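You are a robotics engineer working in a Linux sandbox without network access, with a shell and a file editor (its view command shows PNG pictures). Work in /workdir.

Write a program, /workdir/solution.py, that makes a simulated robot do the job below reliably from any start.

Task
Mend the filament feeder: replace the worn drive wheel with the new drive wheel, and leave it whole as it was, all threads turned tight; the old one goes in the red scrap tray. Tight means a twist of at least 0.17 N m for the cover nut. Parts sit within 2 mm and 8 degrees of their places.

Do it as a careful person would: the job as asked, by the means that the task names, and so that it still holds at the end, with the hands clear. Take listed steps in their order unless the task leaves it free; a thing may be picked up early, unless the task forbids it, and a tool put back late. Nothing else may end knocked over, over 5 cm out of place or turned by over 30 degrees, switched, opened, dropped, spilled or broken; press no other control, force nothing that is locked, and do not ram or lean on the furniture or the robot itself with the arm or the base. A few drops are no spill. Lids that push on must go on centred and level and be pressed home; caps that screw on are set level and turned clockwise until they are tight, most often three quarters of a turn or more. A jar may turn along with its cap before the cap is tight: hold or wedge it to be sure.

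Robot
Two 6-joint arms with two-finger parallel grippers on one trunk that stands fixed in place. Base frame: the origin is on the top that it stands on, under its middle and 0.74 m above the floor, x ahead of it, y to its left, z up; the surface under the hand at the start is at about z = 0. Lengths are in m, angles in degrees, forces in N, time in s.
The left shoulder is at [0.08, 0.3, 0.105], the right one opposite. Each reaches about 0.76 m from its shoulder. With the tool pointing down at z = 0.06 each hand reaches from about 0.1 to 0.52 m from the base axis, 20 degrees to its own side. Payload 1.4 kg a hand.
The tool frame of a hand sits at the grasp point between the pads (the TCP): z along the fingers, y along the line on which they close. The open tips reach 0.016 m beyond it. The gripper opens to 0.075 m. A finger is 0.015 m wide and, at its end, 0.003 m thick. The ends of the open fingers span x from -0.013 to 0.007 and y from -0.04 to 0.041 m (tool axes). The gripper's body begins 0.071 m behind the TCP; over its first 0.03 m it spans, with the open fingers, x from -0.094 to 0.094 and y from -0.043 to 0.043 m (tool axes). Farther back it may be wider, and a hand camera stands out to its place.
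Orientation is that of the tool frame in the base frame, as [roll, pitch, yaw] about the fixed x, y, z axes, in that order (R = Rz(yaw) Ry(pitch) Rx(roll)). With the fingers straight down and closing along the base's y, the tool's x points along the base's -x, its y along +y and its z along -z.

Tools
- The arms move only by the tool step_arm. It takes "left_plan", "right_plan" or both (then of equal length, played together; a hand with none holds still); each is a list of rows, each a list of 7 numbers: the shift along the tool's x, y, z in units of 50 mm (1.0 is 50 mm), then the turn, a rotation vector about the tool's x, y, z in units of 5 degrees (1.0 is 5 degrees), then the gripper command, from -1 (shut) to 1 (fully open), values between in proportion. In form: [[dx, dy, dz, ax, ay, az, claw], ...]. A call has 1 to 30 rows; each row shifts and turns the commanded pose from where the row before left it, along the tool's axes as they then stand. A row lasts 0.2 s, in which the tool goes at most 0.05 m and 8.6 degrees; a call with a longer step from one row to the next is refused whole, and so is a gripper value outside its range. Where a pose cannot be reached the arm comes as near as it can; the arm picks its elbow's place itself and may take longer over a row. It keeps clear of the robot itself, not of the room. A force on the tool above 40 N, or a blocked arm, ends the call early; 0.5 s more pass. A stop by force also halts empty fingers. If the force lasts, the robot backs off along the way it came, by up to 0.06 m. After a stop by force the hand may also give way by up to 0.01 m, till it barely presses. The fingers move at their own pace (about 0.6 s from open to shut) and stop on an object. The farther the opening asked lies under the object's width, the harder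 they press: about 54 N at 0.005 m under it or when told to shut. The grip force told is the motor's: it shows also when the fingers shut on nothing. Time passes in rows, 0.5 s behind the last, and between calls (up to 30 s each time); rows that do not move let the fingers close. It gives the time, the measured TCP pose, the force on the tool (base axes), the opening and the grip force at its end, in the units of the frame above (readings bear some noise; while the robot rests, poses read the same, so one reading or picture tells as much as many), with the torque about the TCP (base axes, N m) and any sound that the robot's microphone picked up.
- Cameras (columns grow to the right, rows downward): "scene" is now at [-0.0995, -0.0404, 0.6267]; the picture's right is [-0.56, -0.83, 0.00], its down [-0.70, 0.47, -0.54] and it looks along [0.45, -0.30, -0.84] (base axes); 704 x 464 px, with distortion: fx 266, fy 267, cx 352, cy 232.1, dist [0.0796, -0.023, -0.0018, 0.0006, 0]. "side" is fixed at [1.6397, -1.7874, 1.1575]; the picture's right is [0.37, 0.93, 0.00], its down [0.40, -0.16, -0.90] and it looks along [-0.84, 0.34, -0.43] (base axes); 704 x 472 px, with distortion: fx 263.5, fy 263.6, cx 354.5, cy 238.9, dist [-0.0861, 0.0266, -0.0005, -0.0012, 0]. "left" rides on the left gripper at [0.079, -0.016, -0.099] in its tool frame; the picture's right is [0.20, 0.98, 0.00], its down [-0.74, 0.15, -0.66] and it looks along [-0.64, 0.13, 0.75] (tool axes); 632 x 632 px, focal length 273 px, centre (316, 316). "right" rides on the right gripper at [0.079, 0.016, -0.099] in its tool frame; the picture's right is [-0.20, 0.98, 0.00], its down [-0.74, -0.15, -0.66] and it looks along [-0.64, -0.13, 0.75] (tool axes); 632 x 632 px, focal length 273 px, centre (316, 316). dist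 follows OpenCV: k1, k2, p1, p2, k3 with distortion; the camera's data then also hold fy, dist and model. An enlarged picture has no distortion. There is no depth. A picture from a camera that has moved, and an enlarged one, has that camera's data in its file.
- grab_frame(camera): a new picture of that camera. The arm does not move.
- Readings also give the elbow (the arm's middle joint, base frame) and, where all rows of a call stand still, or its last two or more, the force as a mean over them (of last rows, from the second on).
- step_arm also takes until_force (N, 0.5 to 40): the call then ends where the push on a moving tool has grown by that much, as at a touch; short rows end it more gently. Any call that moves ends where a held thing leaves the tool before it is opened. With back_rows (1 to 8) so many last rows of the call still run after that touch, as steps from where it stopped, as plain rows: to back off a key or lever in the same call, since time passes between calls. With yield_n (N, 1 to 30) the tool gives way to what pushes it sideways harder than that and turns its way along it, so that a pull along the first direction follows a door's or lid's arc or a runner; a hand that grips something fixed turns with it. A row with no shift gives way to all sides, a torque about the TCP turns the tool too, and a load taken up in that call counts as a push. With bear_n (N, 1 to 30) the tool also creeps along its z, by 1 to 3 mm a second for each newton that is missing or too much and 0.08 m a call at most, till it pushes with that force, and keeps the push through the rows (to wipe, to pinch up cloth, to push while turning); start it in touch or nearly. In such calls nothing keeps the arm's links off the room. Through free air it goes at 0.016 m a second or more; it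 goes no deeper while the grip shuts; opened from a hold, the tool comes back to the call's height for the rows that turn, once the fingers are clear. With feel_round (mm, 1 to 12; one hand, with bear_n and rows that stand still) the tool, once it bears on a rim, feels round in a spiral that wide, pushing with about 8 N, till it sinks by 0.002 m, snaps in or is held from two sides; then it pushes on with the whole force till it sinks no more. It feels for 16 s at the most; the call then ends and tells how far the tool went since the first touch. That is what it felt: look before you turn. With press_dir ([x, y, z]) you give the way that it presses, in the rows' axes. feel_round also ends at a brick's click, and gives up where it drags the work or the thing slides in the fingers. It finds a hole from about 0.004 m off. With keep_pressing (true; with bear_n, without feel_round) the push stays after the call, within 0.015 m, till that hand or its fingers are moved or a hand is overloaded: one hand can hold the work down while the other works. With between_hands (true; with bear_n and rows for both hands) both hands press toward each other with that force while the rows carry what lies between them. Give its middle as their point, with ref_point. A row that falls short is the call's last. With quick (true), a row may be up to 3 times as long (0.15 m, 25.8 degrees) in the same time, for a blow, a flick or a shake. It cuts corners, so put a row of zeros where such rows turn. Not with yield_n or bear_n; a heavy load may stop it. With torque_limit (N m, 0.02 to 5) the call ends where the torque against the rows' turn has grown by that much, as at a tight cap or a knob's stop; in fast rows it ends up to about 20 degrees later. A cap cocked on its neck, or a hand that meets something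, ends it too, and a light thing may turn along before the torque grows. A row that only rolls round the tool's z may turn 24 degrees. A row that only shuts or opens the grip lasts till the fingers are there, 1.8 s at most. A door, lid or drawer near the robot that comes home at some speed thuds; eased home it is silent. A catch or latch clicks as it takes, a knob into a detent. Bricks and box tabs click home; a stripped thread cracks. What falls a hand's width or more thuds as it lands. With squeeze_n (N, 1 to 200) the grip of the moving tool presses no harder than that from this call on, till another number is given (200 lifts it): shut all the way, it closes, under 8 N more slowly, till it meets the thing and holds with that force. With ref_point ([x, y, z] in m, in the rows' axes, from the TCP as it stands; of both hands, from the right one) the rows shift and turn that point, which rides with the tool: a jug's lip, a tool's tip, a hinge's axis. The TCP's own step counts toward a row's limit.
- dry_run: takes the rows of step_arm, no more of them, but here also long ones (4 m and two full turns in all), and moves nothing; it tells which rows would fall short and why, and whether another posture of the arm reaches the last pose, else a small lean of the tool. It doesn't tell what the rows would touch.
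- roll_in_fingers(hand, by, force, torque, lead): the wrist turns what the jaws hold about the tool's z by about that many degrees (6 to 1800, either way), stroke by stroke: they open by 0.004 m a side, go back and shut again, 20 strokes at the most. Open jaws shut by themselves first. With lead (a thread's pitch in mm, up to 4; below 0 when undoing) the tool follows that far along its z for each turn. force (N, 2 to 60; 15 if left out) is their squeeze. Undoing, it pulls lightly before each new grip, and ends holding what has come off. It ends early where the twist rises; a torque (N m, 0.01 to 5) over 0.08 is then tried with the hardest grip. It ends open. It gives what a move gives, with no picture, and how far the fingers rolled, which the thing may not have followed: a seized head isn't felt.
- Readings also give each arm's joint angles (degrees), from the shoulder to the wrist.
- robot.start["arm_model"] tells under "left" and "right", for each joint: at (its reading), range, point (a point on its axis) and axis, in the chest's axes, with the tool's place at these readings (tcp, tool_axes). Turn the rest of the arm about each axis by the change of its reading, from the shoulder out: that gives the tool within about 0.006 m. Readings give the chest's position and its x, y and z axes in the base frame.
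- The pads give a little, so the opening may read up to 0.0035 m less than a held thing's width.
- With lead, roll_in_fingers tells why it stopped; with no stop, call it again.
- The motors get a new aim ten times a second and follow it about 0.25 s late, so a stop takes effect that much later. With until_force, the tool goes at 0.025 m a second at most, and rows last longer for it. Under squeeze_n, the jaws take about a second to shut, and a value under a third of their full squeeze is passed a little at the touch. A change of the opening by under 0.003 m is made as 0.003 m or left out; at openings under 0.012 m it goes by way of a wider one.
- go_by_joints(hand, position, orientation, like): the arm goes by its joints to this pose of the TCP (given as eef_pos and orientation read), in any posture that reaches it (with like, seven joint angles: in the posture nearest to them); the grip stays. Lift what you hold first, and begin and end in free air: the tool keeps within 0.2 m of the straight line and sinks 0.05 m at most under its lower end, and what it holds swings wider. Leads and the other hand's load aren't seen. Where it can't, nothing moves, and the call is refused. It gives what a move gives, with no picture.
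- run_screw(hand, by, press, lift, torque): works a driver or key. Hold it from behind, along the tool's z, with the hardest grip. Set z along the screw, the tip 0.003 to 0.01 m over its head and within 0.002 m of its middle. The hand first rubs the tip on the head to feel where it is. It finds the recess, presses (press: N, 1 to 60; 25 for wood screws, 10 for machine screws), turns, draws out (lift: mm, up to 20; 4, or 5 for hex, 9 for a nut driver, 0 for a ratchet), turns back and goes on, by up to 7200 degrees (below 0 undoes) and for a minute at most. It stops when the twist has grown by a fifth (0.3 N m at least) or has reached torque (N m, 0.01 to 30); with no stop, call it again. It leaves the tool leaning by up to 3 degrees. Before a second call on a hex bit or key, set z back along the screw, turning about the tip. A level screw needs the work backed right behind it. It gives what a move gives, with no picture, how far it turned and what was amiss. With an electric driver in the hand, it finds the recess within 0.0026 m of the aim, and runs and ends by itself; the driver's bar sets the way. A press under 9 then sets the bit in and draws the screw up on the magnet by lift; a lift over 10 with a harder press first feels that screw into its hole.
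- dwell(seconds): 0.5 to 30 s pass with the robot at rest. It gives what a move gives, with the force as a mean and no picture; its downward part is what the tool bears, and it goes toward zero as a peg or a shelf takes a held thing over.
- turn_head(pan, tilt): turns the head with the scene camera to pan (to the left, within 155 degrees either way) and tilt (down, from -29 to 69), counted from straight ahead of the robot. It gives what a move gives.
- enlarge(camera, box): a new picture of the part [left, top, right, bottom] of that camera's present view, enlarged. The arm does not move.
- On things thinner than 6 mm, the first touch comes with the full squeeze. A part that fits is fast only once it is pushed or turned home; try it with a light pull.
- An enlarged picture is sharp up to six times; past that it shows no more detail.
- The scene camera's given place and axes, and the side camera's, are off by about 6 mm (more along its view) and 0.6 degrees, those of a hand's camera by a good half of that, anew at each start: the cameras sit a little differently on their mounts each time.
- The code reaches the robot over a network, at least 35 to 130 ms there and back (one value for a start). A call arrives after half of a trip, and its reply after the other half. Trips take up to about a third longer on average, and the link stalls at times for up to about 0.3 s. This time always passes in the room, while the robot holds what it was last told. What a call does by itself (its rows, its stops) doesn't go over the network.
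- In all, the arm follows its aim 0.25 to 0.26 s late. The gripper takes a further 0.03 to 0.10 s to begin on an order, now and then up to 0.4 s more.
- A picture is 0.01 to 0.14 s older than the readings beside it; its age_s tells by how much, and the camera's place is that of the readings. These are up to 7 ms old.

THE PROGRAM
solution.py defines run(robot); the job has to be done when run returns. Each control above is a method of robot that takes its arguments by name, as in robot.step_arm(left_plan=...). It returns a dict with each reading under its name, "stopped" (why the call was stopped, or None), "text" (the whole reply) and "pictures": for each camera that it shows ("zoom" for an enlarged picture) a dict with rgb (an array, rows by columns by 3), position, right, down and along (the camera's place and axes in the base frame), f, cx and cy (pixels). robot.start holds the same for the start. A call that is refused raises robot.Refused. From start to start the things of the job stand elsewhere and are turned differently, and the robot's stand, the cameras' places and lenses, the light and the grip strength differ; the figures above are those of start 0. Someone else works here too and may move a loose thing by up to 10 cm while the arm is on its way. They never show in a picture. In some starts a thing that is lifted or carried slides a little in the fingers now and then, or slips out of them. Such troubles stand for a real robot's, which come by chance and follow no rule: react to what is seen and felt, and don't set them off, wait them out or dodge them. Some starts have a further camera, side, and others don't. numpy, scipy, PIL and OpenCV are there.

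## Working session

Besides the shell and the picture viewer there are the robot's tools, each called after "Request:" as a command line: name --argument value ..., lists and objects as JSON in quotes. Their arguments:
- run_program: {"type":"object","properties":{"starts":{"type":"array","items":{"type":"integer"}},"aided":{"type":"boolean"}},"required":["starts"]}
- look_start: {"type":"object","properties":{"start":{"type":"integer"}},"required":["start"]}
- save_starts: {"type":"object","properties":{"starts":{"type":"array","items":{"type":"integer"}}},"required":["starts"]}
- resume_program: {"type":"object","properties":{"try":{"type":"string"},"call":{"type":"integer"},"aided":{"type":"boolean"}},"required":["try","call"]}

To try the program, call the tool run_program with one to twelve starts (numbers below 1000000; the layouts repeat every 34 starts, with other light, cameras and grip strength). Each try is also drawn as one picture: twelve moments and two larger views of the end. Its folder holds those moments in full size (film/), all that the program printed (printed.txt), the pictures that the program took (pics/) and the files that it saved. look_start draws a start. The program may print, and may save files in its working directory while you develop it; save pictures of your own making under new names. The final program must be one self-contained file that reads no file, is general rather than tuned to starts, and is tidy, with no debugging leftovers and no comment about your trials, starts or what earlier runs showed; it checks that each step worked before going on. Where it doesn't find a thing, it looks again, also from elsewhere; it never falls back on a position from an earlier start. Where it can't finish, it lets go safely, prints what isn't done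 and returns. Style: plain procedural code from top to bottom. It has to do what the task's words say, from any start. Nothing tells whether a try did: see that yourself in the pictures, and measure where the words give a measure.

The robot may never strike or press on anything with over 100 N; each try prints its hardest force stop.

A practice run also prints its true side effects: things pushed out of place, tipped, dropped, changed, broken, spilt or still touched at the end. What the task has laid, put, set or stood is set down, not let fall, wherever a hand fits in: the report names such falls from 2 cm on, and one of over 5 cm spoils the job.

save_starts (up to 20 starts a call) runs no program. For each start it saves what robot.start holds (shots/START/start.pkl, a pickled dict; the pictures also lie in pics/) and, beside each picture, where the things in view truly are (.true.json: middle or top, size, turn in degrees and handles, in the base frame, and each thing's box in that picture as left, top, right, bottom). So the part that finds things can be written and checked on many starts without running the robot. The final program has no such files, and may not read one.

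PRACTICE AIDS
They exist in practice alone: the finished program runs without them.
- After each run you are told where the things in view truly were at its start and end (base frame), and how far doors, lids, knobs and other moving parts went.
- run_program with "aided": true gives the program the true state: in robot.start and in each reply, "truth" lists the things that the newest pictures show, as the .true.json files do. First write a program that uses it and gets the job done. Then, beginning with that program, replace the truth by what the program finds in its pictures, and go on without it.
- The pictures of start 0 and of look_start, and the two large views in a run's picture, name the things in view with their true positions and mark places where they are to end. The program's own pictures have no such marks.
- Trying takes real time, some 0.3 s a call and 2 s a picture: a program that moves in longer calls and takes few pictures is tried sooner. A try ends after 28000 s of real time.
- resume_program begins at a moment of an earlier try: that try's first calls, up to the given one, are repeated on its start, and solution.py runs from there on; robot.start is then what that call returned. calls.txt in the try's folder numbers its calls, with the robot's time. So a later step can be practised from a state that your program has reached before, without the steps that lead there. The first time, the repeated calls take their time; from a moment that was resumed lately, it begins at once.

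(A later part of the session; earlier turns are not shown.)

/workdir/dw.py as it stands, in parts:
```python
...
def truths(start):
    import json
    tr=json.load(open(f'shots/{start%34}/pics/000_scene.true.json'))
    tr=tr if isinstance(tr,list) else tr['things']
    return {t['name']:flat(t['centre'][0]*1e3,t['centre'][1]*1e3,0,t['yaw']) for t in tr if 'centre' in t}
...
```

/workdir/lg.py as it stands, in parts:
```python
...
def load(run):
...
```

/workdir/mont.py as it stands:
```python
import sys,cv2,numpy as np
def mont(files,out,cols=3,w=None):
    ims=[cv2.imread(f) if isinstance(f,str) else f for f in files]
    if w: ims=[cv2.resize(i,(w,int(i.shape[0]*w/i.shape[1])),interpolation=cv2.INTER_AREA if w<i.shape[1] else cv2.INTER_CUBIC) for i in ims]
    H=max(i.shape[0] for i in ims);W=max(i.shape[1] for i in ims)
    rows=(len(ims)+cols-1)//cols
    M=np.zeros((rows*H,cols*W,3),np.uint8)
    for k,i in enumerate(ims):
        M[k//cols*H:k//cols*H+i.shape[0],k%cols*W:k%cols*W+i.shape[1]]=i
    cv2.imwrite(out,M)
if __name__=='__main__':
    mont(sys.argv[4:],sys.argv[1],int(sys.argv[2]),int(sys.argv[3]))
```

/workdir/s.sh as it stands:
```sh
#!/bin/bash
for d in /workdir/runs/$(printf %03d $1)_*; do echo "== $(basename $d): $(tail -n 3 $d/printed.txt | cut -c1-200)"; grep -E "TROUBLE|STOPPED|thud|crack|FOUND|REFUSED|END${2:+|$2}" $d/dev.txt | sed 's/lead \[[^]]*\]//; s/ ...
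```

```bash
cd /workdir; ./s.sh 30
```

```text
== 030_start39: While drawing back: row 9 steps farther than a row can; nothing moved.
While drawing back: row 9 steps farther than a row can; nothing moved.
While drawing back: row 9 steps farther than a row can; nothing moved.
[32] FOUND new wheel BELIEF [-88.22 -72.75 8.17] tilt 2
[231] STOPPED step_arm stopped in row 18 (right hand): the force on the tool passed its limit at 40 N ; 
[231] TROUBLE the cover nut left the fingers BELIEF [103.37 112.25 26.75] tilt 2
[257] FOUND cover nut BELIEF [-2.86 25.78 16.61] tilt 46
[259] TROUBLE the cover nut is not where it was BELIEF [-2.86 25.78 16.61] tilt 46
[274] STOPPED step_arm stopped in row 21 (right hand): the force on the tool passed its limit at 51 N ; 
[274] TROUBLE the hand met something BELIEF [-2.86 25.78 16.61] tilt 46
[360] REFUSED step_arm row 9 steps farther than a row can; nothing moved
[362] REFUSED step_arm row 9 steps farther than a row can; nothing moved
[364] REFUSED step_arm row 9 steps farther than a row can; nothing moved
[366] REFUSED step_arm row 9 steps farther than a row can; nothing moved
[366] END 682.5 11
== 030_start40: The feeder is mended and the worn wheel is in the scrap tray.
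[34] FOUND new wheel BELIEF [-253.05 92.65 9.76] tilt 1
[684] END 1500.3 0
== 030_start41: The feeder is mended and the worn wheel is in the scrap tray.
[32] FOUND new wheel BELIEF [-52.62 112.14 7.56] tilt 0
[675] END 1458.0 0
== 030_start42: The feeder is mended and the worn wheel is in the scrap tray.
[32] FOUND new wheel BELIEF [-24.84 120.81 7.88] tilt 0
[668] END 1407.8 0
== 030_start43: The feeder is mended and the worn wheel is in the scrap tray.
[32] FOUND new wheel BELIEF [-82.3 103.59 6.09] tilt 2
[649] END 1436.2 0
== 030_start44: While drawing back: row 1 steps farther than a row can; nothing moved.
While drawing back: row 1 steps farther than a row can; nothing moved.
While drawing back: row 1 steps farther than a row can; nothing moved.
[33] FOUND new wheel BELIEF [-213.09 75.22 9.67] tilt 0
[240] TROUBLE the bearing left the fingers BELIEF [2.12 -1.24 104.95] tilt 1
[285] TROUBLE the new wheel is not where it was BELIEF [-212.62 76.73 9.41] tilt 0
[294] FOUND new wheel BELIEF [-209.56 165.88 10.48] tilt 0
[555] TROUBLE the fingers missed the cover nut BELIEF [46. -0. 91.] tilt 0
[626] FOUND cover nut BELIEF [-112.67 148.32 7.64] tilt 2
[644] TROUBLE the fingers missed the cover nut BELIEF [-113.04 152.89 7.74] tilt 2
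[656] FOUND cover nut BELIEF [-112.13 149.94 6.35] tilt 2
[674] TROUBLE the fingers missed the cover nut BELIEF [-111.43 147.1 6.32] tilt 2
[692] REFUSED step_arm row 1 steps farther than a row can; nothing moved
[694] REFUSED step_arm row 1 steps farther than a row can; nothing moved
[696] REFUSED step_arm row 1 steps farther than a row can; nothing moved
[698] REFUSED step_arm row 1 steps farther than a row can; nothing moved
[698] END 1410.7 3
== 030_start45: The feeder is mended and the worn wheel is in the scrap tray.
[40] FOUND new wheel BELIEF [-80.29 153.05 6.37] tilt 2
[708] END 1454.3 0
== 030_start46: The feeder is mended and the worn wheel is in the scrap tray.
[32] FOUND new wheel BELIEF [49.18 122.61 7.27] tilt 1
[659] END 1454.0 0
== 030_start47: The feeder is mended and the worn wheel is in the scrap tray.
[32] FOUND new wheel BELIEF [-97.94 87.48 8.45] tilt 0
[631] TROUBLE the feed knob is not where it was BELIEF [44.89 111.22 8.13] tilt 0
[638] FOUND feed knob BELIEF [139.14 130.87 7.96] tilt 0
[687] END 1459.7 0
== 030_start59:     for pan, tilt in (S.start['head pan, tilt'], (0, 55), (-45, 55), (45, 55)):
                      ~~~~~~~^^^^^^^^^^^^^^^^^^
KeyError: 'head pan, tilt'grep: /workdir/runs/030_start59/dev.txt: No such file or directory
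```

```bash
cd /workdir && python3 - <<'E'
import pickle,glob,numpy as np
s=pickle.load(open('runs/030_start59/start.pkl','rb'))
print(list(s)); print(s['text'][-600:])
for c,p in s['pictures'].items(): print(c,p['rgb'].shape,{k:np.round(v,3).tolist() if k!='model' else v for k,v in p.items() if k!='rgb'})
for n in range(34):
    s=pickle.load(open(f'shots/{n}/start.pkl','rb')); p=s['pictures']['scene']
    print(n,s.get('head pan, tilt'),np.round(p['position'],2),p['rgb'].shape[:2],round(p['f']),len(s['pictures']),s['pictures']['left']['rgb'].shape[:2],round(s['pictures']['left']['f']),end=' | ' if n%2==0 else '\n')
E
ls runs/030_start59 runs/030_start59/pics
```

```text
['stopped', 'text', 'time', 'left_eef_pos', 'left_orientation', 'left_contact_force', 'left_wrist_torque', 'left_grip_width', 'left_gripper_force', 'left_joint angles', 'left_elbow', 'right_eef_pos', 'right_orientation', 'right_contact_force', 'right_wrist_torque', 'right_grip_width', 'right_gripper_force', 'right_joint angles', 'right_elbow', 'chest position', 'chest axes', 'pictures', 'arm_model']
 -0.2, 0.0]
left_wrist_torque: [-0.01, -0.04, 0.0]
left_grip_width: 0.0749
left_gripper_force: 0.1
left_joint angles: [0.7, 4.5, 0.0, 98.0, 78.2, 89.3, 0.8]
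left_elbow: [0.1008, 0.2989, 0.368]
right_eef_pos: [0.3983, -0.2941, 0.1221]
right_orientation: [179.3, -1.1, 179.8]
right_contact_force: [-0.6, 0.4, 0.7]
right_wrist_torque: [0.02, 0.0, 0.01]
right_grip_width: 0.0749
right_gripper_force: 0.1
right_joint angles: [0.6, 25.9, 0.0, 73.5, 81.7, 89.3, 0.8]
right_elbow: [0.1948, -0.299, 0.3432]
chest position: [-0.0, 0.0001, 0.1052]
chest axes: [[1.0, 0.0, 0.0], [0.0, 1.0, 0.0], [0.0, 0.0, 1.0]]
scene (464, 704, 3) {'position': [-0.111, -1.924, 1.217], 'right': [0.948, 0.319, 0.0], 'down': [0.148, -0.439, -0.886], 'along': [-0.283, 0.84, -0.463], 'f': 253.3, 'cx': 352.0, 'cy': 232.1, 'fy': 254.2, 'dist': [0.08, -0.023, -0.002, 0.001, 0.0], 'model': 'radial', 'age_s': 0.092}
right (632, 632, 3) {'position': [0.321, -0.278, 0.223], 'right': [0.207, 0.978, 0.007], 'down': [0.75, -0.164, 0.64], 'along': [0.628, -0.127, -0.768], 'f': 273.1, 'cx': 316.0, 'cy': 316.0, 'age_s': 0.097}
left (632, 632, 3) {'position': [0.229, 0.279, 0.231], 'right': [-0.205, 0.979, -0.01], 'down': [0.746, 0.163, 0.646], 'along': [0.634, 0.125, -0.763], 'f': 273.1, 'cx': 316.0, 'cy': 316.0, 'age_s': 0.085}
side (472, 704, 3) {'position': [-8.056, -1.504, 1.387], 'right': [0.718, -0.696, 0.0], 'down': [-0.183, -0.188, -0.965], 'along': [0.672, 0.692, -0.263], 'f': 367.6, 'cx': 354.5, 'cy': 238.9, 'fy': 367.7, 'dist': [-0.086, 0.027, -0.0, -0.001, 0.0], 'model': 'radial', 'age_s': 0.093}
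0 [-33.7, 57.4] [-0.1  -0.04  0.63] (464, 704) 266 4 (632, 632) 273 | 1 [-27.2, 55.2] [-0.09 -0.03  0.63] (464, 704) 279 4 (632, 632) 273
2 [-12.0, 46.4] [-0.08 -0.02  0.64] (464, 704) 318 4 (632, 632) 273 | 3 [3.4, 60.1] [-0.09  0.    0.62] (464, 704) 318 3 (632, 632) 273
4 [-38.2, 49.7] [-0.1  -0.05  0.64] (464, 704) 271 4 (632, 632) 273 | 5 [-17.4, 48.8] [-0.08 -0.02  0.64] (464, 704) 272 4 (632, 632) 273
6 [-17.4, 54.6] [-0.09 -0.02  0.63] (464, 704) 290 3 (632, 632) 273 | 7 [26.5, 62.2] [-0.1   0.03  0.62] (464, 704) 319 4 (632, 632) 273
8 [-7.5, 57.0] [-0.09 -0.01  0.63] (464, 704) 256 4 (632, 632) 273 | 9 [-36.7, 44.9] [-0.09 -0.05  0.64] (464, 704) 287 4 (632, 632) 273
10 [9.1, 59.6] [-0.09  0.01  0.62] (464, 704) 352 4 (632, 632) 273 | 11 [-43.0, 56.3] [-0.11 -0.05  0.63] (464, 704) 324 4 (632, 632) 273
12 [-18.3, 48.0] [-0.08 -0.03  0.64] (464, 704) 308 3 (632, 632) 273 | 13 [-4.7, 53.5] [-0.08 -0.01  0.63] (464, 704) 288 4 (632, 632) 273
14 [-8.7, 62.1] [-0.09 -0.01  0.62] (464, 704) 301 4 (632, 632) 273 | 15 [16.8, 58.6] [-0.09  0.02  0.63] (464, 704) 305 4 (632, 632) 273
16 [-34.8, 55.1] [-0.1  -0.04  0.63] (464, 704) 288 4 (632, 632) 273 | 17 [-44.5, 43.3] [-0.1  -0.06  0.65] (464, 704) 324 4 (632, 632) 273
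18 [-23.9, 61.7] [-0.1  -0.03  0.62] (464, 704) 313 3 (632, 632) 273 | 19 [-8.8, 47.8] [-0.08 -0.01  0.64] (464, 704) 333 3 (632, 632) 273
20 [-46.7, 54.3] [-0.11 -0.06  0.63] (464, 704) 321 4 (632, 632) 273 | 21 [-8.0, 55.6] [-0.09 -0.01  0.63] (464, 704) 342 4 (632, 632) 273
22 [-12.5, 56.3] [-0.09 -0.02  0.63] (464, 704) 339 4 (632, 632) 273 | 23 [29.4, 55.9] [-0.1   0.04  0.63] (464, 704) 327 4 (632, 632) 273
24 [-50.1, 52.0] [-0.11 -0.06  0.63] (464, 704) 305 4 (632, 632) 273 | 25 [-3.9, 63.6] [-0.1  -0.    0.62] (464, 704) 275 4 (632, 632) 273
26 [-16.5, 64.0] [-0.1  -0.02  0.62] (464, 704) 270 3 (632, 632) 273 | 27 [-6.8, 48.9] [-0.08 -0.01  0.64] (464, 704) 348 4 (632, 632) 273
28 [-48.6, 56.8] [-0.11 -0.06  0.63] (464, 704) 283 4 (632, 632) 273 | 29 [-40.3, 48.9] [-0.1  -0.05  0.64] (464, 704) 271 4 (632, 632) 273
30 [-34.8, 43.6] [-0.09 -0.05  0.65] (464, 704) 335 4 (632, 632) 273 | 31 [-10.9, 61.9] [-0.09 -0.01  0.62] (464, 704) 316 4 (632, 632) 273
32 [-25.0, 50.9] [-0.09 -0.03  0.64] (464, 704) 343 4 (632, 632) 273 | 33 [3.5, 61.2] [-0.09  0.    0.62] (464, 704) 359 4 (632, 632) 273
runs/030_start59:
film
film.png
pics
printed.txt
solution.py
start.pkl

runs/030_start59/pics:
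000_left.json
000_left.png
000_right.json
000_right.png
000_scene.json
000_scene.png
000_side.json
000_side.png
```

View /workdir/runs/030_start59/film.png

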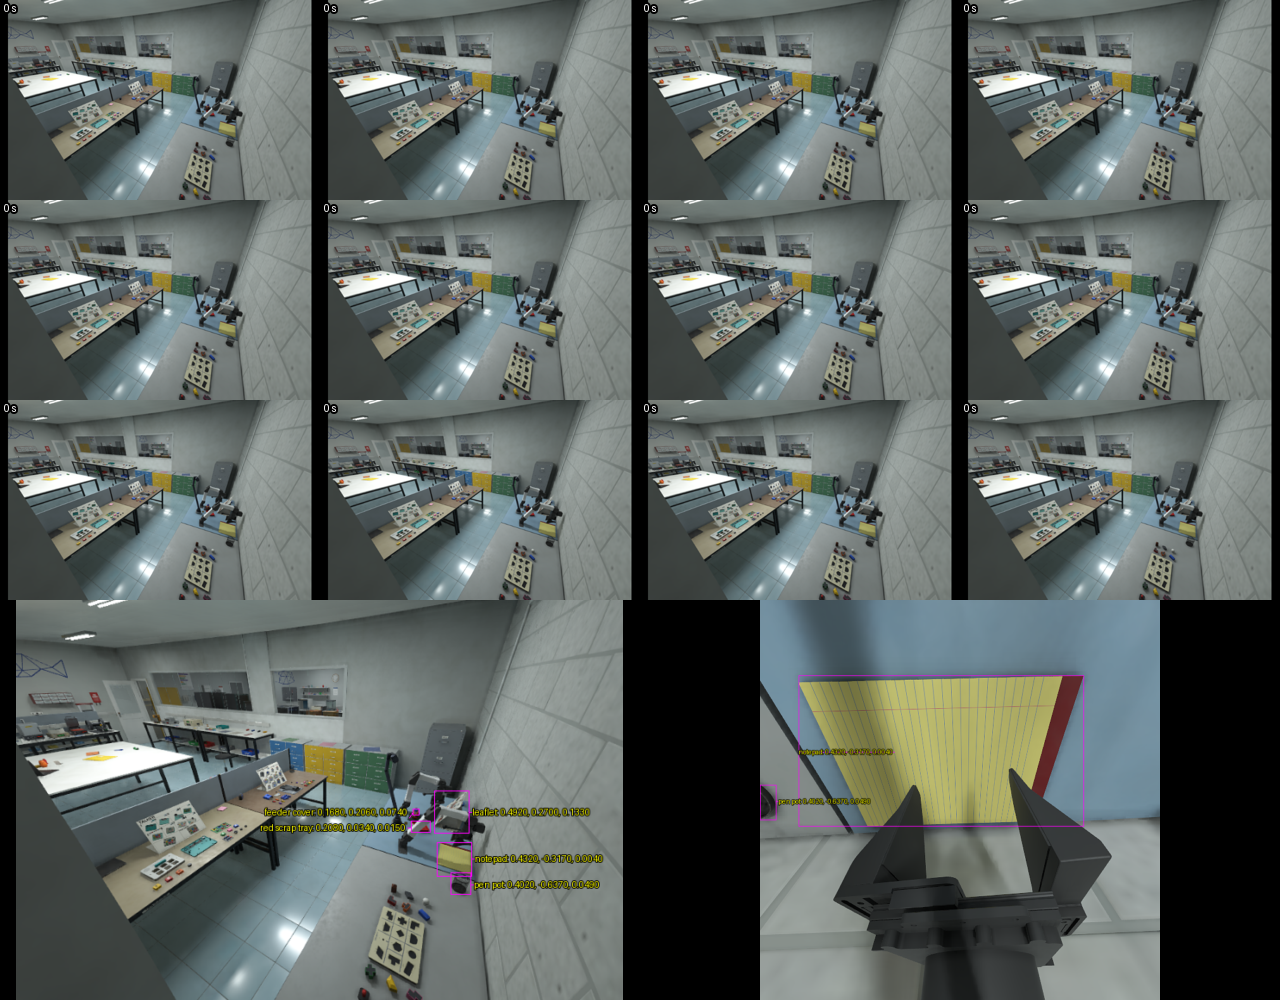

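Request:
save_starts --starts '[93,127,161,100,101,102,103,104,105,106,107,108,109,110,111,112,113,114,115,116]'

```text
shots/93: start.pkl, pics/000_scene.true.json, pics/000_right.true.json, pics/000_left.true.json, pics/000_side.true.json
shots/127: start.pkl, pics/000_scene.true.json, pics/000_right.true.json, pics/000_left.true.json
shots/161: start.pkl, pics/000_scene.true.json, pics/000_right.true.json, pics/000_left.true.json, pics/000_side.true.json
shots/100: start.pkl, pics/000_scene.true.json, pics/000_right.true.json, pics/000_left.true.json, pics/000_side.true.json
shots/101: start.pkl, pics/000_scene.true.json, pics/000_right.true.json, pics/000_left.true.json, pics/000_side.true.json
shots/102: start.pkl, pics/000_scene.true.json, pics/000_right.true.json, pics/000_left.true.json
shots/103: start.pkl, pics/000_scene.true.json, pics/000_right.true.json, pics/000_left.true.json, pics/000_side.true.json
shots/104: start.pkl, pics/000_scene.true.json, pics/000_right.true.json, pics/000_left.true.json, pics/000_side.true.json
shots/105: start.pkl, pics/000_scene.true.json, pics/000_right.true.json, pics/000_left.true.json, pics/000_side.true.json
shots/106: start.pkl, pics/000_scene.true.json, pics/000_right.true.json, pics/000_left.true.json, pics/000_side.true.json
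shots/107: start.pkl, pics/000_scene.true.json, pics/000_right.true.json, pics/000_left.true.json, pics/000_side.true.json
shots/108: start.pkl, pics/000_scene.true.json, pics/000_right.true.json, pics/000_left.true.json, pics/000_side.true.json
shots/109: start.pkl, pics/000_scene.true.json, pics/000_right.true.json, pics/000_left.true.json, pics/000_side.true.json
shots/110: start.pkl, pics/000_scene.true.json, pics/000_right.true.json, pics/000_left.true.json, pics/000_side.true.json
shots/111: start.pkl, pics/000_scene.true.json, pics/000_right.true.json, pics/000_left.true.json, pics/000_side.true.json
shots/112: start.pkl, pics/000_scene.true.json, pics/000_right.true.json, pics/000_left.true.json
shots/113: start.pkl, pics/000_scene.true.json, pics/000_right.true.json, pics/000_left.true.json, pics/000_side.true.json
shots/114: start.pkl, pics/000_scene.true.json, pics/000_right.true.json, pics/000_left.true.json, pics/000_side.true.json
shots/115: start.pkl, pics/000_scene.true.json, pics/000_right.true.json, pics/000_left.true.json, pics/000_side.true.json
shots/116: start.pkl, pics/000_scene.true.json, pics/000_right.true.json, pics/000_left.true.json
```

```bash
cd /workdir && cat > t12.py <<'E'
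import pickle,glob,numpy as np,json
out=[]
for n in sorted(int(d.split('/')[1]) for d in glob.glob('shots/*')):
    s=pickle.load(open(f'shots/{n}/start.pkl','rb')); p=s['pictures']['scene']
    if 'head pan, tilt' not in s: print(n,n%34,np.round(p['position'],2),round(p['f']),np.round(s['pictures'].get('side',{}).get('position',0),2))
exec(open('dw.py').read())
print([(n,truths(n)['feeder cover'][:2,3].round().astype(int).tolist()) for n in range(34)])
E
python3 t12.py; python3 mont.py v/a.png 3 420 shots/25/pics/000_scene.png shots/93/pics/000_scene.png runs/030_start59/pics/000_left.png
```

```text
161 25 [-0.08 -1.84  1.31] 259 [-7.35 -1.22  1.31]
[(0, [322, -212]), (1, [353, -233]), (2, [295, -70]), (3, [311, 170]), (4, [377, -199]), (5, [368, -195]), (6, [313, -211]), (7, [296, 201]), (8, [296, -142]), (9, [301, -184]), (10, [298, 211]), (11, [337, -183]), (12, [278, -126]), (13, [330, 242]), (14, [298, 182]), (15, [320, 213]), (16, [313, -225]), (17, [304, -242]), (18, [337, -239]), (19, [315, -223]), (20, [373, -256]), (21, [318, 206]), (22, [278, -105]), (23, [279, 253]), (24, [360, -289]), (25, [168, 206]), (26, [250, 135]), (27, [284, -137]), (28, [318, -247]), (29, [299, -204]), (30, [337, -197]), (31, [224, -122]), (32, [368, -203]), (33, [284, 186])]
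```

View /workdir/v/a.png

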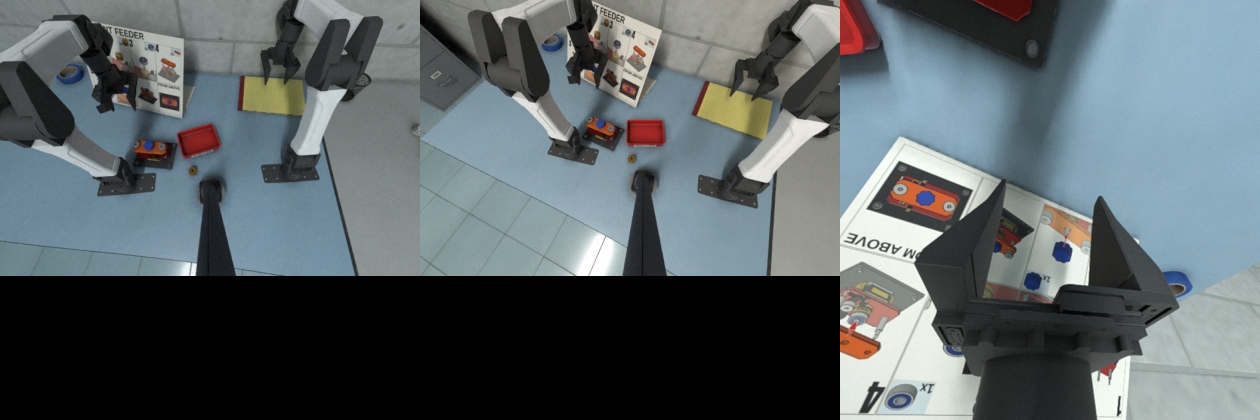

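```bash
cd /workdir && cat > l.sh <<'E'
#!/bin/bash
# l.sh 030_start39 from to [exclude]
awk -F'[][]' "\$2>=$2 && \$2<=$3" /workdir/runs/$1/dev.txt | sed 's/lead \[[^]]*\]//; s/play \[.*//; s/  */ /g; s/\[ /[/g; s/\.0\([],]\)/\1/g' | grep -Ev "${4:-^$}" | cut -c1-${5:-190}
E
chmod +x l.sh; grep leaflet runs/030_start39/dev.txt; ./l.sh 030_start39 228 280 "see "; python3 lg.py 30.39 230 233 | cut -c1-250
```

```text
[22] tray 0.96 [244. -80.   0.] 129.0 leaflet 0.67 [ 368. -412.    0.] 153.0
[228] held [-0.31 -0.04 12.86] [0.26 -0.1 ] 22.6
[229] spot cover nut 19.71 [96. 108. 0.]
[231] STOPPED step_arm stopped in row 18 (right hand): the force on the tool passed its limit at 40 N (the readings are from after the stop); the commanded pose is now the measured one
[231] TROUBLE the cover nut left the fingers BELIEF [103.37 112.25 26.75] tilt 2
[231] CHECKPOINT trouble
[234] likely cover nut [(0.79, [88, -29, 14], 90), (0.75, [96, -13, 14], 90), (0.75, [78, -47, 14], 90), (0.75, [-12, -2, 14], 90), (0.74, [-22, -11, 2], 0)]
[241] likely cover nut [(0.79, [46, -21, 14], 90), (0.79, [16, -17, 14], 90), (0.76, [279, 282, 14], 90), (0.76, [-2, -88, 14], 90), (0.75, [280, 294, 14], 90)]
[248] likely cover nut [(0.84, [-41, -376, 14], 90), (0.8, [37, -20, 56], 90), (0.76, [110, -49, 14], 90), (0.76, [121, -54, 14], 90), (0.75, [-11, -16, 14], 90)]
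[250] likely cover nut [(0.86, [-10, 36, 14], 90), (0.83, [-24, 40, 56], 90), (0.82, [-36, 37, 14], 90), (0.79, [53, 3, 74], 90), (0.76, [37, -19, 56], 90)]
[252] likely cover nut [(0.81, [87, 301, 14], 90), (0.76, [-8, 28, 14], 90), (0.73, [10, 26, 14], 90), (0.73, [-13, 1, 2], 0), (0.72, [90, 292, 14], 90)]
[256] likely cover nut [(0.83, [41, -29, 14], 90), (0.79, [12, 24, 56], 90), (0.77, [-61, -25, 14], 90), (0.77, [-23, 33, 62], 0), (0.74, [30, -37, 14], 90)]
[257] FOUND cover nut BELIEF [-2.86 25.78 16.61] tilt 46
[259] TROUBLE the cover nut is not where it was BELIEF [-2.86 25.78 16.61] tilt 46
[259] CHECKPOINT trouble
[261] TEXT step_arm ['right hand out of reach, approached as far as the arm can: row 1 (row 1: joint 4 at its end (1 is at the shoulder); short by 0.025 m and 4.0 degrees)']
[262] likely cover nut [(0.75, [-0, 40, 74], 90), (0.73, [166, 51, 14], 90), (0.72, [-8, 39, 74], 90), (0.72, [-16, 38, 74], 90), (0.7, [159, 54, 14], 90)]
[270] likely cover nut [(0.72, [8, -2, 14], 90), (0.7, [19, -30, 14], 90), (0.69, [-87, 102, 2], 0), (0.66, [-14, -32, 14], 90), (0.66, [96, 272, 14], 90)]
[274] STOPPED step_arm stopped in row 21 (right hand): the force on the tool passed its limit at 51 N (the readings are from after the stop); the commanded pose is now the measured one
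[274] TEXT step_arm ['right hand out of reach, approached as far as the arm can: row 21 (row 21: joint 4 at its end (1 is at the shoulder); short by 0.008 m and 2.0 degrees)']
[274] TROUBLE the hand met something BELIEF [-2.86 25.78 16.61] tilt 46
[274] CHECKPOINT trouble
[276] TEXT step_arm ['right hand out of reach, approached as far as the arm can: row 2 (row 2: joint 4 at its end (1 is at the shoulder); short by 0.012 m and 6.0 degrees)']
[277] likely cover nut [(0.76, [61, 6, 14], 90), (0.73, [60, 16, 14], 90), (0.7, [61, 36, 14], 90), (0.69, [74, -23, 14], 90), (0.69, [5, 41, 74], 90)]
230 step_arm {} rows 30 d [59.1  26.45 -3.11] r [ -1.02  -0.87 174.3 ] g 0 | t 538.4 p [ 256.5 -218.7  122.1] q [ 13.7  -4.8 110.2  76.7  89.4  44.6] w 22.6 F [1.0, 1.1, 1.0] M [-0.01, -0.04, 0.01] 
231 step_arm {} rows 18 d [ -2.07 -24.27 103.05] r [ 0.42  0.11 69.87] g 0 | t 542.5 p [ 220.6 -233.7   38.4] q [  7.2 -20.2 141.2  63.   88.5 109.4] w 17.1 F [-1.0, 0.3, 2.1] M [0.0, 0.02, -0.05] stopped in row 18 (right hand): the force on the tool
232 step_arm {} rows 1 d [0. 0. 0.] r [0. 0. 0.] g 75 | t 544.0 p [ 219.2 -234.6   37.9] q [  7.1 -20.2 141.2  63.3  88.8 109.3] w 75.1 F [-1.1, 0.2, -0.9] M [0.04, -0.03, -0.03] 
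233 step_arm {} rows 27 d [ 18.2  -15.49 -88.74] r [  -1.55   -0.73 -102.73] g 75 | t 550.3 p [ 201.  -237.8  127.4] q [ 17.9 -13.7 116.8  80.4  89.2  18. ] w 75.1 F [1.0, 0.8, 0.1] M [-0.01, 0.0, 0.01] 
```

View /workdir/runs/030_start39/film.png

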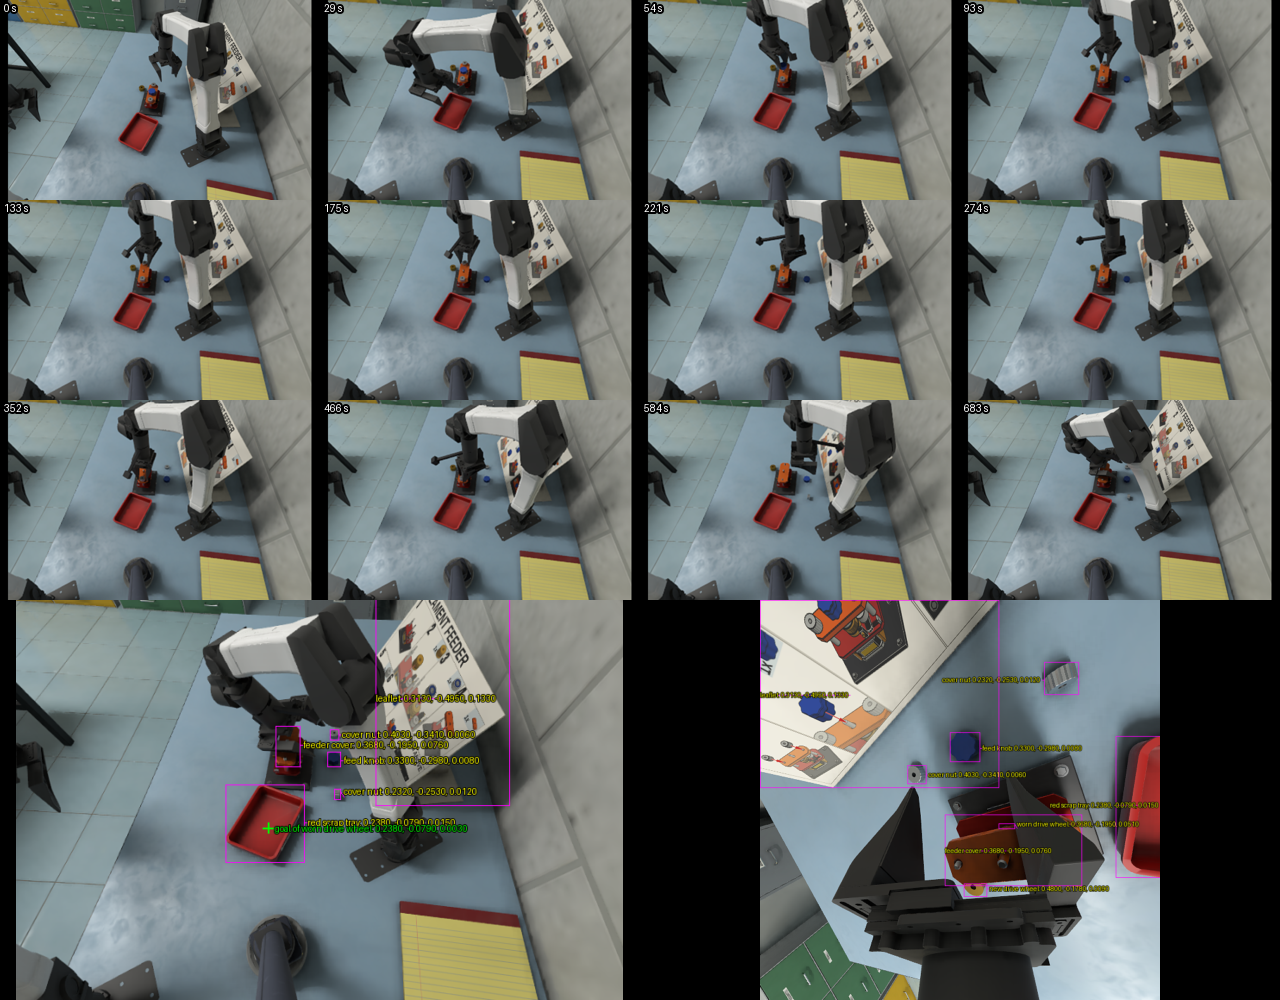

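```bash
cd /workdir && ./l.sh 030_start44 530 660 "see |feeder" 200; python3 lg.py 30.44 548 557 | cut -c1-230
```

```text
[540] aimed cover nut tip [46.33 0.09 97.05] lean [-0.55 0.14] yaw 159.9 w 22.7 F [0. -0.7 -0.2] M [0.03 0.01 -0.01] j6 40 BELIEF [46.03 0.3 95.3 ] tilt 0
[541] sunk 84.45 tip [45.81 0.79 92.21] lean [-0.62 0.27] yaw 159.8 w 22.7 F [0.9 0.6 5.9] M [0.05 0. -0.02] j6 40 BELIEF [45.51 1. 90.45] tilt 0
[555] TROUBLE the fingers missed the cover nut BELIEF [46. -0. 91.] tilt 0
[555] CHECKPOINT trouble
[559] level cover nut 0 85.0 BELIEF [46. -0. 91.] tilt 0
[561] likely cover nut [(0.74, [-38, 20, 56], 90), (0.71, [-38, 1, 14], 90), (0.7, [-72, 11, 14], 90), (0.7, [-60, 1, 14], 90), (0.69, [-23, 21, 56], 90)]
[568] likely cover nut [(0.86, [-57, 17, 14], 90), (0.85, [-33, 19, 14], 90), (0.76, [-9, 17, 14], 90), (0.74, [-85, 15, 14], 90), (0.72, [-119, 222, 14], 90)]
[571] likely cover nut [(0.79, [-40, 205, 14], 90), (0.78, [-102, 198, 14], 90), (0.77, [-54, 204, 14], 90), (0.77, [-93, 199, 14], 90), (0.77, [-68, 202, 14], 90)]
[573] likely cover nut [(0.85, [-305, -118, 14], 90), (0.85, [-322, 111, 14], 90), (0.85, [-316, 89, 14], 90), (0.85, [-304, -137, 14], 90), (0.84, [-305, -99, 14], 90)]
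[575] likely cover nut [(0.69, [-281, -54, 14], 90), (0.66, [-271, -47, 14], 90), (0.66, [-228, -50, 14], 90), (0.66, [-291, -48, 14], 90), (0.65, [-259, -45, 14], 90)]
[583] likely cover nut [(0.82, [-373, 49, 14], 90), (0.77, [-399, 23, 14], 90), (0.76, [-20, 10, 14], 90), (0.73, [-409, 123, 14], 90), (0.73, [-450, 83, 14], 90)]
[590] likely cover nut [(0.74, [20, 28, 74], 90), (0.74, [26, 28, 74], 90), (0.72, [57, -32, 14], 90), (0.72, [46, -23, 14], 90), (0.7, [65, 9, 14], 90)]
[597] likely cover nut [(0.76, [63, 35, 14], 90), (0.74, [65, -14, 14], 90), (0.72, [19, 6, 14], 90), (0.7, [-54, 216, 14], 90), (0.69, [18, 15, 2], 0)]
[605] likely cover nut [(0.8, [47, 211, 14], 90), (0.78, [-7, 208, 14], 90), (0.78, [-20, 207, 14], 90), (0.78, [7, 209, 14], 90), (0.75, [-41, 205, 14], 90)]
[612] likely cover nut [(0.74, [-19, 255, 14], 90), (0.74, [-23, -6, 62], 0), (0.72, [-230, -43, 14], 90), (0.71, [-58, 226, 14], 90), (0.71, [-37, 242, 14], 90)]
[619] likely cover nut [(0.76, [-197, -158, 14], 90), (0.76, [-162, -154, 14], 90), (0.76, [-169, -155, 14], 90), (0.74, [-116, 148, 2], 0), (0.74, [-184, -157, 14], 90)]
[625] likely cover nut [(0.76, [23, -24, 14], 90), (0.73, [-113, 149, 2], 0), (0.71, [36, -29, 2], 0), (0.7, [-216, -107, 14], 90), (0.7, [-16, 5, 14], 90)]
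[626] FOUND cover nut BELIEF [-112.67 148.32 7.64] tilt 2
[627] TEXT step_arm ["left hand out of reach, approached as far as the arm can: row 24 (row 24: the arm would meet the robot's body; short by 0.011 m and 0.0 degrees)"]
[629] TEXT step_arm ["left hand out of reach, approached as far as the arm can: row 1 (row 1: the arm would meet the robot's body; short by 0.014 m and 1.0 degrees)"]
[630] TEXT step_arm ["left hand out of reach, approached as far as the arm can: row 1 (row 1: the arm would meet the robot's body; short by 0.044 m and 0.0 degrees)"]
[631] TEXT step_arm ["left hand out of reach, approached as far as the arm can: row 1 (row 1: the arm would meet the robot's body; short by 0.043 m and 1.0 degrees)"]
[632] TEXT step_arm ["left hand out of reach, approached as far as the arm can: row 1 (row 1: the arm would meet the robot's body; short by 0.043 m and 1.0 degrees)"]
[633] TEXT step_arm ["left hand out of reach, approached as far as the arm can: row 1 (row 1: the arm would meet the robot's body; short by 0.044 m and 1.0 degrees)"]
[634] TEXT step_arm ["left hand out of reach, approached as far as the arm can: row 1 (row 1: the arm would meet the robot's body; short by 0.042 m and 1.0 degrees)"]
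[635] TEXT step_arm ["left hand out of reach, approached as far as the arm can: row 1 (row 1: the arm would meet the robot's body; short by 0.043 m and 1.0 degrees)"]
[636] TEXT step_arm ["left hand out of reach, approached as far as the arm can: row 1 (row 1: the arm would meet the robot's body; short by 0.043 m and 1.0 degrees)"]
[637] TEXT step_arm ["left hand out of reach, approached as far as the arm can: row 3 (row 3: the arm would meet the robot's body; short by 0.005 m and 0.0 degrees)"]
[638] TEXT step_arm ["left hand out of reach, approached as far as the arm can: row 1 (row 1: the arm would meet the robot's body; short by 0.03 m and 0.0 degrees)"]
[639] TEXT step_arm ["left hand out of reach, approached as far as the arm can: row 1 (row 1: the arm would meet the robot's body; short by 0.03 m and 0.0 degrees)"]
[640] TEXT step_arm ["left hand out of reach, approached as far as the arm can: row 1 (row 1: the arm would meet the robot's body; short by 0.03 m and 0.0 degrees)"]
[641] TEXT step_arm ["left hand out of reach, approached as far as the arm can: row 1 (row 1: the arm would meet the robot's body; short by 0.031 m and 0.0 degrees)"]
[644] TROUBLE the fingers missed the cover nut BELIEF [-113.04 152.89 7.74] tilt 2
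[644] CHECKPOINT trouble
[647] likely cover nut [(0.77, [38, -30, 2], 0), (0.76, [19, -18, 14], 90), (0.76, [-40, 235, 14], 90), (0.73, [-15, 6, 14], 90), (0.72, [-109, 149, 2], 0)]
[655] likely cover nut [(0.79, [-118, 423, 14], 90), (0.75, [-233, -96, 2], 0), (0.71, [-32, 21, 56], 90), (0.71, [-112, 279, 14], 90), (0.7, [-59, 249, 14], 90)]
[656] FOUND cover nut BELIEF [-112.13 149.94 6.35] tilt 2
[657] TEXT step_arm ["left hand out of reach, approached as far as the arm can: row 26 (row 26: the arm would meet the robot's body; short by 0.02 m and 0.0 degrees)"]
[659] TEXT step_arm ["left hand out of reach, approached as far as the arm can: row 1 (row 1: the arm would meet the robot's body; short by 0.013 m and 0.0 degrees)"]
[660] TEXT step_arm ["left hand out of reach, approached as far as the arm can: row 1 (row 1: the arm would meet the robot's body; short by 0.028 m and 2.0 degrees)"]
548 step_arm {} rows 6 d [ 0.84  6.58 25.52] r [-1.77  0.53  0.06] g 37 | t 1193.5 p [326.5 246.9 107.3] q [  2.5  -5.  113.6  67.1  90.8  92.4] w 36.7 F [0.6, -0.3, 0.1] M [0.0, 0.06, -0.01] 
549 enlarge {'camera': 'left', 'box': [146, 50, 486, 390]}
550 step_arm {} rows 2 d [-0.39 -4.94  0.84] r [ 0.29 -0.64  0.48] g 37 | t 1194.7 p [328.9 246.6 106.2] q [  2.6  -4.9 113.6  66.5  91.   92.4] w 36.7 F [-0.4, 0.6, 0.0] M [-0.04, 0.0, -0.01] 
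551 step_arm {} rows 2 d [-0.47  5.8  -3.93] r [-0.62  0.47 -0.39] g 37 | t 1195.8 p [327.6 247.4 106.6] q [  2.4  -4.9 113.5  66.8  90.9  92.4] w 36.7 F [-0.1, -0.2, -0.6] M [0.0, 0.01, 0.02] 
552 step_arm {} rows 5 d [ 2.12  3.17 -2.35] r [  0.37   0.16 -14.79] g 37 | t 1197.4 p [326.7 247.5 106.4] q [  2.8  -7.3 115.9  67.1  90.9 107.4] w 36.7 F [1.2, 0.4, 1.2] M [0.01, 0.01, -0.04] 
553 step_arm {'squeeze_n': 35} rows 1 d [0. 0. 0.] r [0. 0. 0.] g 0 | t 1199.2 p [325.9 247.8 106.8] q [  2.8  -7.6 116.1  67.2  90.8 107.9] w 0.7 F [1.2, 0.1, 0.0] M [0.01, -0.04, -0.03] 
554 step_arm {} rows 1 d [0. 0. 0.] r [0. 0. 0.] g 37 | t 1200.5 p [326.  247.6 106.9] q [  2.8  -7.6 116.1  67.2  90.9 108. ] w 36.5 F [2.5, -0.3, 0.9] M [0.02, -0.01, 0.0] 
555 step_arm {} rows 7 d [  0.82  -7.39 -28.05] r [ 0.34  0.08 -0.  ] g 37 | t 1202.5 p [326.3 247.7 130.9] q [  2.8  -7.7 110.6  72.8  90.9 107.9] w 36.5 F [-0.5, 0.0, -0.7] M [-0.02, 0.0, 0.01] 
556 step_arm {} rows 1 d [0. 0. 0.] r [0. 0. 0.] g 75 | t 1203.5 p [326.2 247.7 133.1] q [  2.7  -7.6 110.1  73.3  90.9 107.9] w 74.6 F [-1.5, 0.4, -0.5] M [0.04, -0.02, -0.02] 
557 step_arm {} rows 25 d [15.27 -6.83 14.23] r [  1.03   0.87 120.41] g 75 | t 1209.8 p [326.1 243.  122.7] q [12.8  5.4 98.9 71.2 90.8 -1.5] w 74.6 F [0.8, -0.1, 1.0] M [0.03, -0.03, 0.04] 
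```

```bash
cd /workdir && ./l.sh 030_start44 515 545 "^$" 200 | tail -22; python3 lg.py 30.44 539 547 | cut -c1-200; grep -h "sunk 8[3-9]" runs/030_*/dev.txt runs/02[79]_*/dev.txt | grep "w 2[23]" | sed 's/lead \[[^]]*\]//; s/  */ /g; s/\[ /[/g' | cut -c1-190; ls runs/030_start44/c5[2-4]*; python3 mont.py v/a.png 3 420 $(ls runs/030_start44/c5[2-4]* | tail -6)
```

```text
[516] feeder 0.7 223 [0.64 -0.55 -0.02 0.01 -0.13 -0.07] 
[517] see cover nut 0.99 195 [0.63 -0.02 -0.01 0.64 0.1 1.91]
[517] see cover nut 0.96 188 [0.4 -0.27 -2.48 0.58 0.07 -1.78]
[517] see cover nut 0.83 163 [-0.1 -0.69 -4.65 -0.1 1.04 1.89]
[517] see cover nut 0.99 194 [0.63 -0.06 -0.02 0.72 0.14 -1.71]
[517] level cover nut 0.99 78.98 BELIEF [-46. 0. 85.] tilt 0
[517] CHECKPOINT next
[519] see cover nut 0.96 186 [2.51 0.44 -2.6 0.13 -0.16 -0.59]
[524] closed cover nut tip [63.8 -120.04 6.46] lean [-0.11 0.14] yaw 159.8 w 22.7 F [-1.8 0.4 0.1] M [-0.03 0. -0.02] j6 47
[526] see cover nut 0.95 102 [-0.32 0.19 -0.38 0.21 -0.35 -0.36]
[526] held [0.26 0.07 11.81] [0.65 0.14] 22.7
[526] CHECKPOINT cover nut held
[528] see cover nut 0.99 107 [-0.06 0.06 0.06 0.26 -0. -3.66]
[528] held [0.33 0.1 11.76] [0.55 -0.1 ] 22.7
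[529] feeder 0.88 337 [0.71 0.63 0.32 0.23 0.55 0.29] 
[534] feeder 0.96 382 [1.42 -0.36 0.33 0.1 0.24 0.01] 
[538] feeder 0.97 377 [0.2 0.61 -0.53 0.22 0.56 -0.1 ] 
[540] aimed cover nut tip [46.33 0.09 97.05] lean [-0.55 0.14] yaw 159.9 w 22.7 F [0. -0.7 -0.2] M [0.03 0.01 -0.01] j6 40 BELIEF [46.03 0.3 95.3 ] tilt 0
[541] sunk 84.45 tip [45.81 0.79 92.21] lean [-0.62 0.27] yaw 159.8 w 22.7 F [0.9 0.6 5.9] M [0.05 0. -0.02] j6 40 BELIEF [45.51 1. 90.45] tilt 0
539 step_arm {} rows 2 d [ 1.21 -0.04 -0.39] r [ 0.4  -0.51 -1.25] g 0 | t 1180.2 p [326.  245.5 107.3] q [  5.9   3.6 104.5  68.2  90.5  40.3] w 22.7 F [0.8, -0.5, 1.4] M [0.0, 0.02, -0.01] 
540 step_arm {} rows 2 d [-4.24 -3.83 -1.87] r [ 0.88 -0.96 -0.3 ] g 0 | t 1181.1 p [326.5 245.4 107.2] q [  5.8   3.6 104.4  68.1  90.5  40.4] w 22.7 F [0.0, -0.7, -0.2] M [0.03, 0.01, -0.01] 
541 step_arm {} rows 7 d [ 2.82  2.71 12.33] r [-0.58  0.71  0.74] g 0 | t 1183.1 p [325.7 245.4 102.3] q [  5.9   3.6 105.6  67.1  90.5  40.4] w 22.7 F [0.9, 0.6, 5.9] M [0.05, 0.0, -0.02] 
542 step_arm {} rows 2 d [-0.09  0.14 -7.77] r [ 0.13 -0.2   0.07] g 0 | t 1184.1 p [325.4 245.3 102.7] q [  5.9   3.6 105.5  67.2  90.5  40.4] w 22.7 F [0.4, -0.1, 2.4] M [0.02, -0.05, 0.02] 
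543 step_arm {} rows 1 d [0. 0. 0.] r [0. 0. 0.] g 37 | t 1185.1 p [325.3 245.1 102.7] q [  6.    3.6 105.5  67.2  90.5  40.4] w 36.7 F [-0.4, 0.2, 0.2] M [0.0, 0.02, -0.01] 
544 step_arm {} rows 6 d [ -2.39  -2.14 -27.57] r [ 0.32 -0.48  0.09] g 37 | t 1186.8 p [325.7 245.  125.1] q [  6.    3.7 100.4  72.6  90.5  40.4] w 36.7 F [-1.0, -0.1, -2.1] M [-0.01, 0.0, 0.0] 
545 step_arm {} rows 15 d [-0.78  3.85 12.85] r [ -0.76  -0.91 -55.61] g 37 | t 1190.5 p [324.8 246.3 118.1] q [  2.4  -4.7 110.8  70.3  90.6  91.8] w 36.7 F [0.6, -0.1, 0.5] M [0.03, 0.0, -0.03] 
546 enlarge {'camera': 'left', 'box': [146, 50, 486, 390]}
547 step_arm {} rows 2 d [ -1.31  -5.51 -11.03] r [ 2.05 -0.49 -0.6 ] g 37 | t 1191.8 p [327.6 246.9 121.4] q [  2.5  -4.9 110.2  70.4  90.9  92.1] w 36.7 F [0.7, -0.1, -1.5] M [-0.02, -0.01, -0.07] 
[424] sunk 83.75 tip [-46.38 -0.78 90.95] lean [-0.08 -0.18] yaw -50.6 w 22.8 F [1.3 -1.9 4.3] M [0. 0.16 0.01] j6 100 BELIEF [-47.35 0.33 89.75] tilt 0
[547] sunk 85.91 tip [45.56 0.02 93.33] lean [-0.48 0.49] yaw 80.6 w 22.8 F [1.5 0.9 6.1] M [0.03 -0.07 -0.02] j6 -4 BELIEF [45.43 -0.95 91.91] tilt 0
[424] sunk 84.07 tip [-46.42 0.29 91.26] lean [1.53 -0.37] yaw -18.3 w 22.7 F [0.1 -0.7 3.5] M [0.01 0.04 -0.05] j6 -88 BELIEF [-46.08 0.13 90.07] tilt 0
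[548] sunk 85.21 tip [47.62 0.08 92.04] lean [-1.94 -0.01] yaw -10.8 w 23.0 F [0. -0.6 5. ] M [0.03 0.08 -0.01] j6 -105 BELIEF [46.41 0.25 91.21] tilt 0
[429] sunk 84.25 tip [-45.27 -0.04 91.76] lean [0.49 0.44] yaw 109.1 w 22.9 F [2.3 2.1 6.1] M [-0.16 -0.1 0.04] j6 -2 BELIEF [-45.12 -0.67 90.25] tilt 0
[539] sunk 84.78 tip [43.96 2.65 92.24] lean [-0.07 1.02] yaw 119.6 w 22.6 F [1.2 1.3 7.4] M [-0.02 -0.05 0.01] j6 3 BELIEF [44.25 2.03 90.78] tilt 0
[543] sunk 83.92 tip [45.98 -0.28 91.53] lean [-0.12 0.55] yaw 118.7 w 22.6 F [-0.1 0.4 4.7] M [0. -0.07 0.04] j6 4 BELIEF [46.34 -0.99 89.92] tilt 0
[405] sunk 84.04 tip [-46.43 -0.22 91.2 ] lean [0.15 -0.07] yaw 61.5 w 22.7 F [0.4 0.3 4.4] M [-0.18 0.03 -0.04] j6 -0 BELIEF [-46.43 -0.25 90.04] tilt 0
[523] sunk 84.08 tip [46.6 -0.08 91.25] lean [0.7 -0.63] yaw -30.1 w 22.7 F [0.3 0. 6.8] M [-0.08 0.09 -0.04] j6 101 BELIEF [46.05 0.22 90.08] tilt 0
[421] sunk 84.83 tip [-45.18 1. 91.77] lean [0.15 -0.08] yaw 89.3 w 22.9 F [0.5 0.7 6.6] M [-0.01 0.07 -0.07] j6 -2 BELIEF [-45.26 -0.2 90.83] tilt 0
[541] sunk 84.45 tip [45.81 0.79 92.21] lean [-0.62 0.27] yaw 159.8 w 22.7 F [0.9 0.6 5.9] M [0.05 0. -0.02] j6 40 BELIEF [45.51 1. 90.45] tilt 0
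[437] sunk 84.15 tip [-46.3 -0.07 91.42] lean [0.5 -0.83] yaw -59.6 w 22.6 F [-0.9 -1. 0.8] M [0.06 0. -0.03] j6 105 BELIEF [-46.28 -0.1 90.15] tilt 0
[569] sunk 84.27 tip [46.27 0.72 92.03] lean [0.36 -0.18] yaw -40.3 w 22.6 F [1.3 -0.4 6.4] M [-0.1 0.03 -0.04] j6 99 BELIEF [46.16 0.84 90.27] tilt 0
[413] sunk 84.66 tip [-46.54 0.6 91.37] lean [0.17 -0.45] yaw -40.1 w 22.8 F [0.4 -1.3 4.2] M [-0.08 -0.04 0.02] j6 96 BELIEF [-45.66 -0.12 90.66] tilt 0
[526] sunk 84.76 tip [45.61 -1.6 92.61] lean [-0.98 0.79] yaw 79.3 w 22.7 F [0.3 0.2 4.9] M [0.1 0.06 -0.01] j6 4 BELIEF [45.79 -0.83 90.76] tilt 0
[417] sunk 84.91 tip [-46.42 -0.75 91.57] lean [0.53 0.88] yaw 69.4 w 22.8 F [1.2 -1.2 3.4] M [-0.05 0.06 -0.03] j6 -25 BELIEF [-46.36 -0.48 90.91] tilt 0
[537] sunk 84.32 tip [46.97 0.51 91.26] lean [-0.35 -0.25] yaw 168.8 w 22.6 F [2.9 1.1 4.8] M [-0.02 0.08 0.02] j6 46 BELIEF [46.37 0.68 90.32] tilt 0
[451] sunk 84.13 tip [-46.52 0.47 92.04] lean [-0.03 -0.09] yaw 59.4 w 22.8 F [0.8 0.4 4.2] M [-0.08 0.04 0.02] j6 2 BELIEF [-47.06 -0.45 90.13] TRUE unseen
[568] sunk 83.97 tip [47.85 -1.92 91.67] lean [0.4 -0.42] yaw 149.1 w 22.8 F [-0.1 1.5 3.1] M [0.02 0.04 0.01] j6 -62 BELIEF [46.61 -1.16 89.97] yaw 0.1 tilt 0.3 TRUE [46.39 -0.72 91. ] yaw 
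[412] sunk 83.95 tip [-45.67 -0.77 91.09] lean [0.67 0.4 ] yaw 0.2 w 22.6 F [2.3 -1.2 3.4] M [0.11 0.01 -0.04] j6 43 BELIEF [-46.15 -0.71 89.95] tilt 0
[538] sunk 84.39 tip [46.83 1.46 91.51] lean [-0.39 0.31] yaw 59.7 w 22.9 F [0.9 -0.5 3.3] M [0.07 0.05 -0.01] j6 1 BELIEF [45.69 -0.45 90.39] tilt 0
runs/030_start44/c526.png
runs/030_start44/c528.png
runs/030_start44/c529.png
runs/030_start44/c534.png
runs/030_start44/c538.png
runs/030_start44/c546.png
runs/030_start44/c549.png
```

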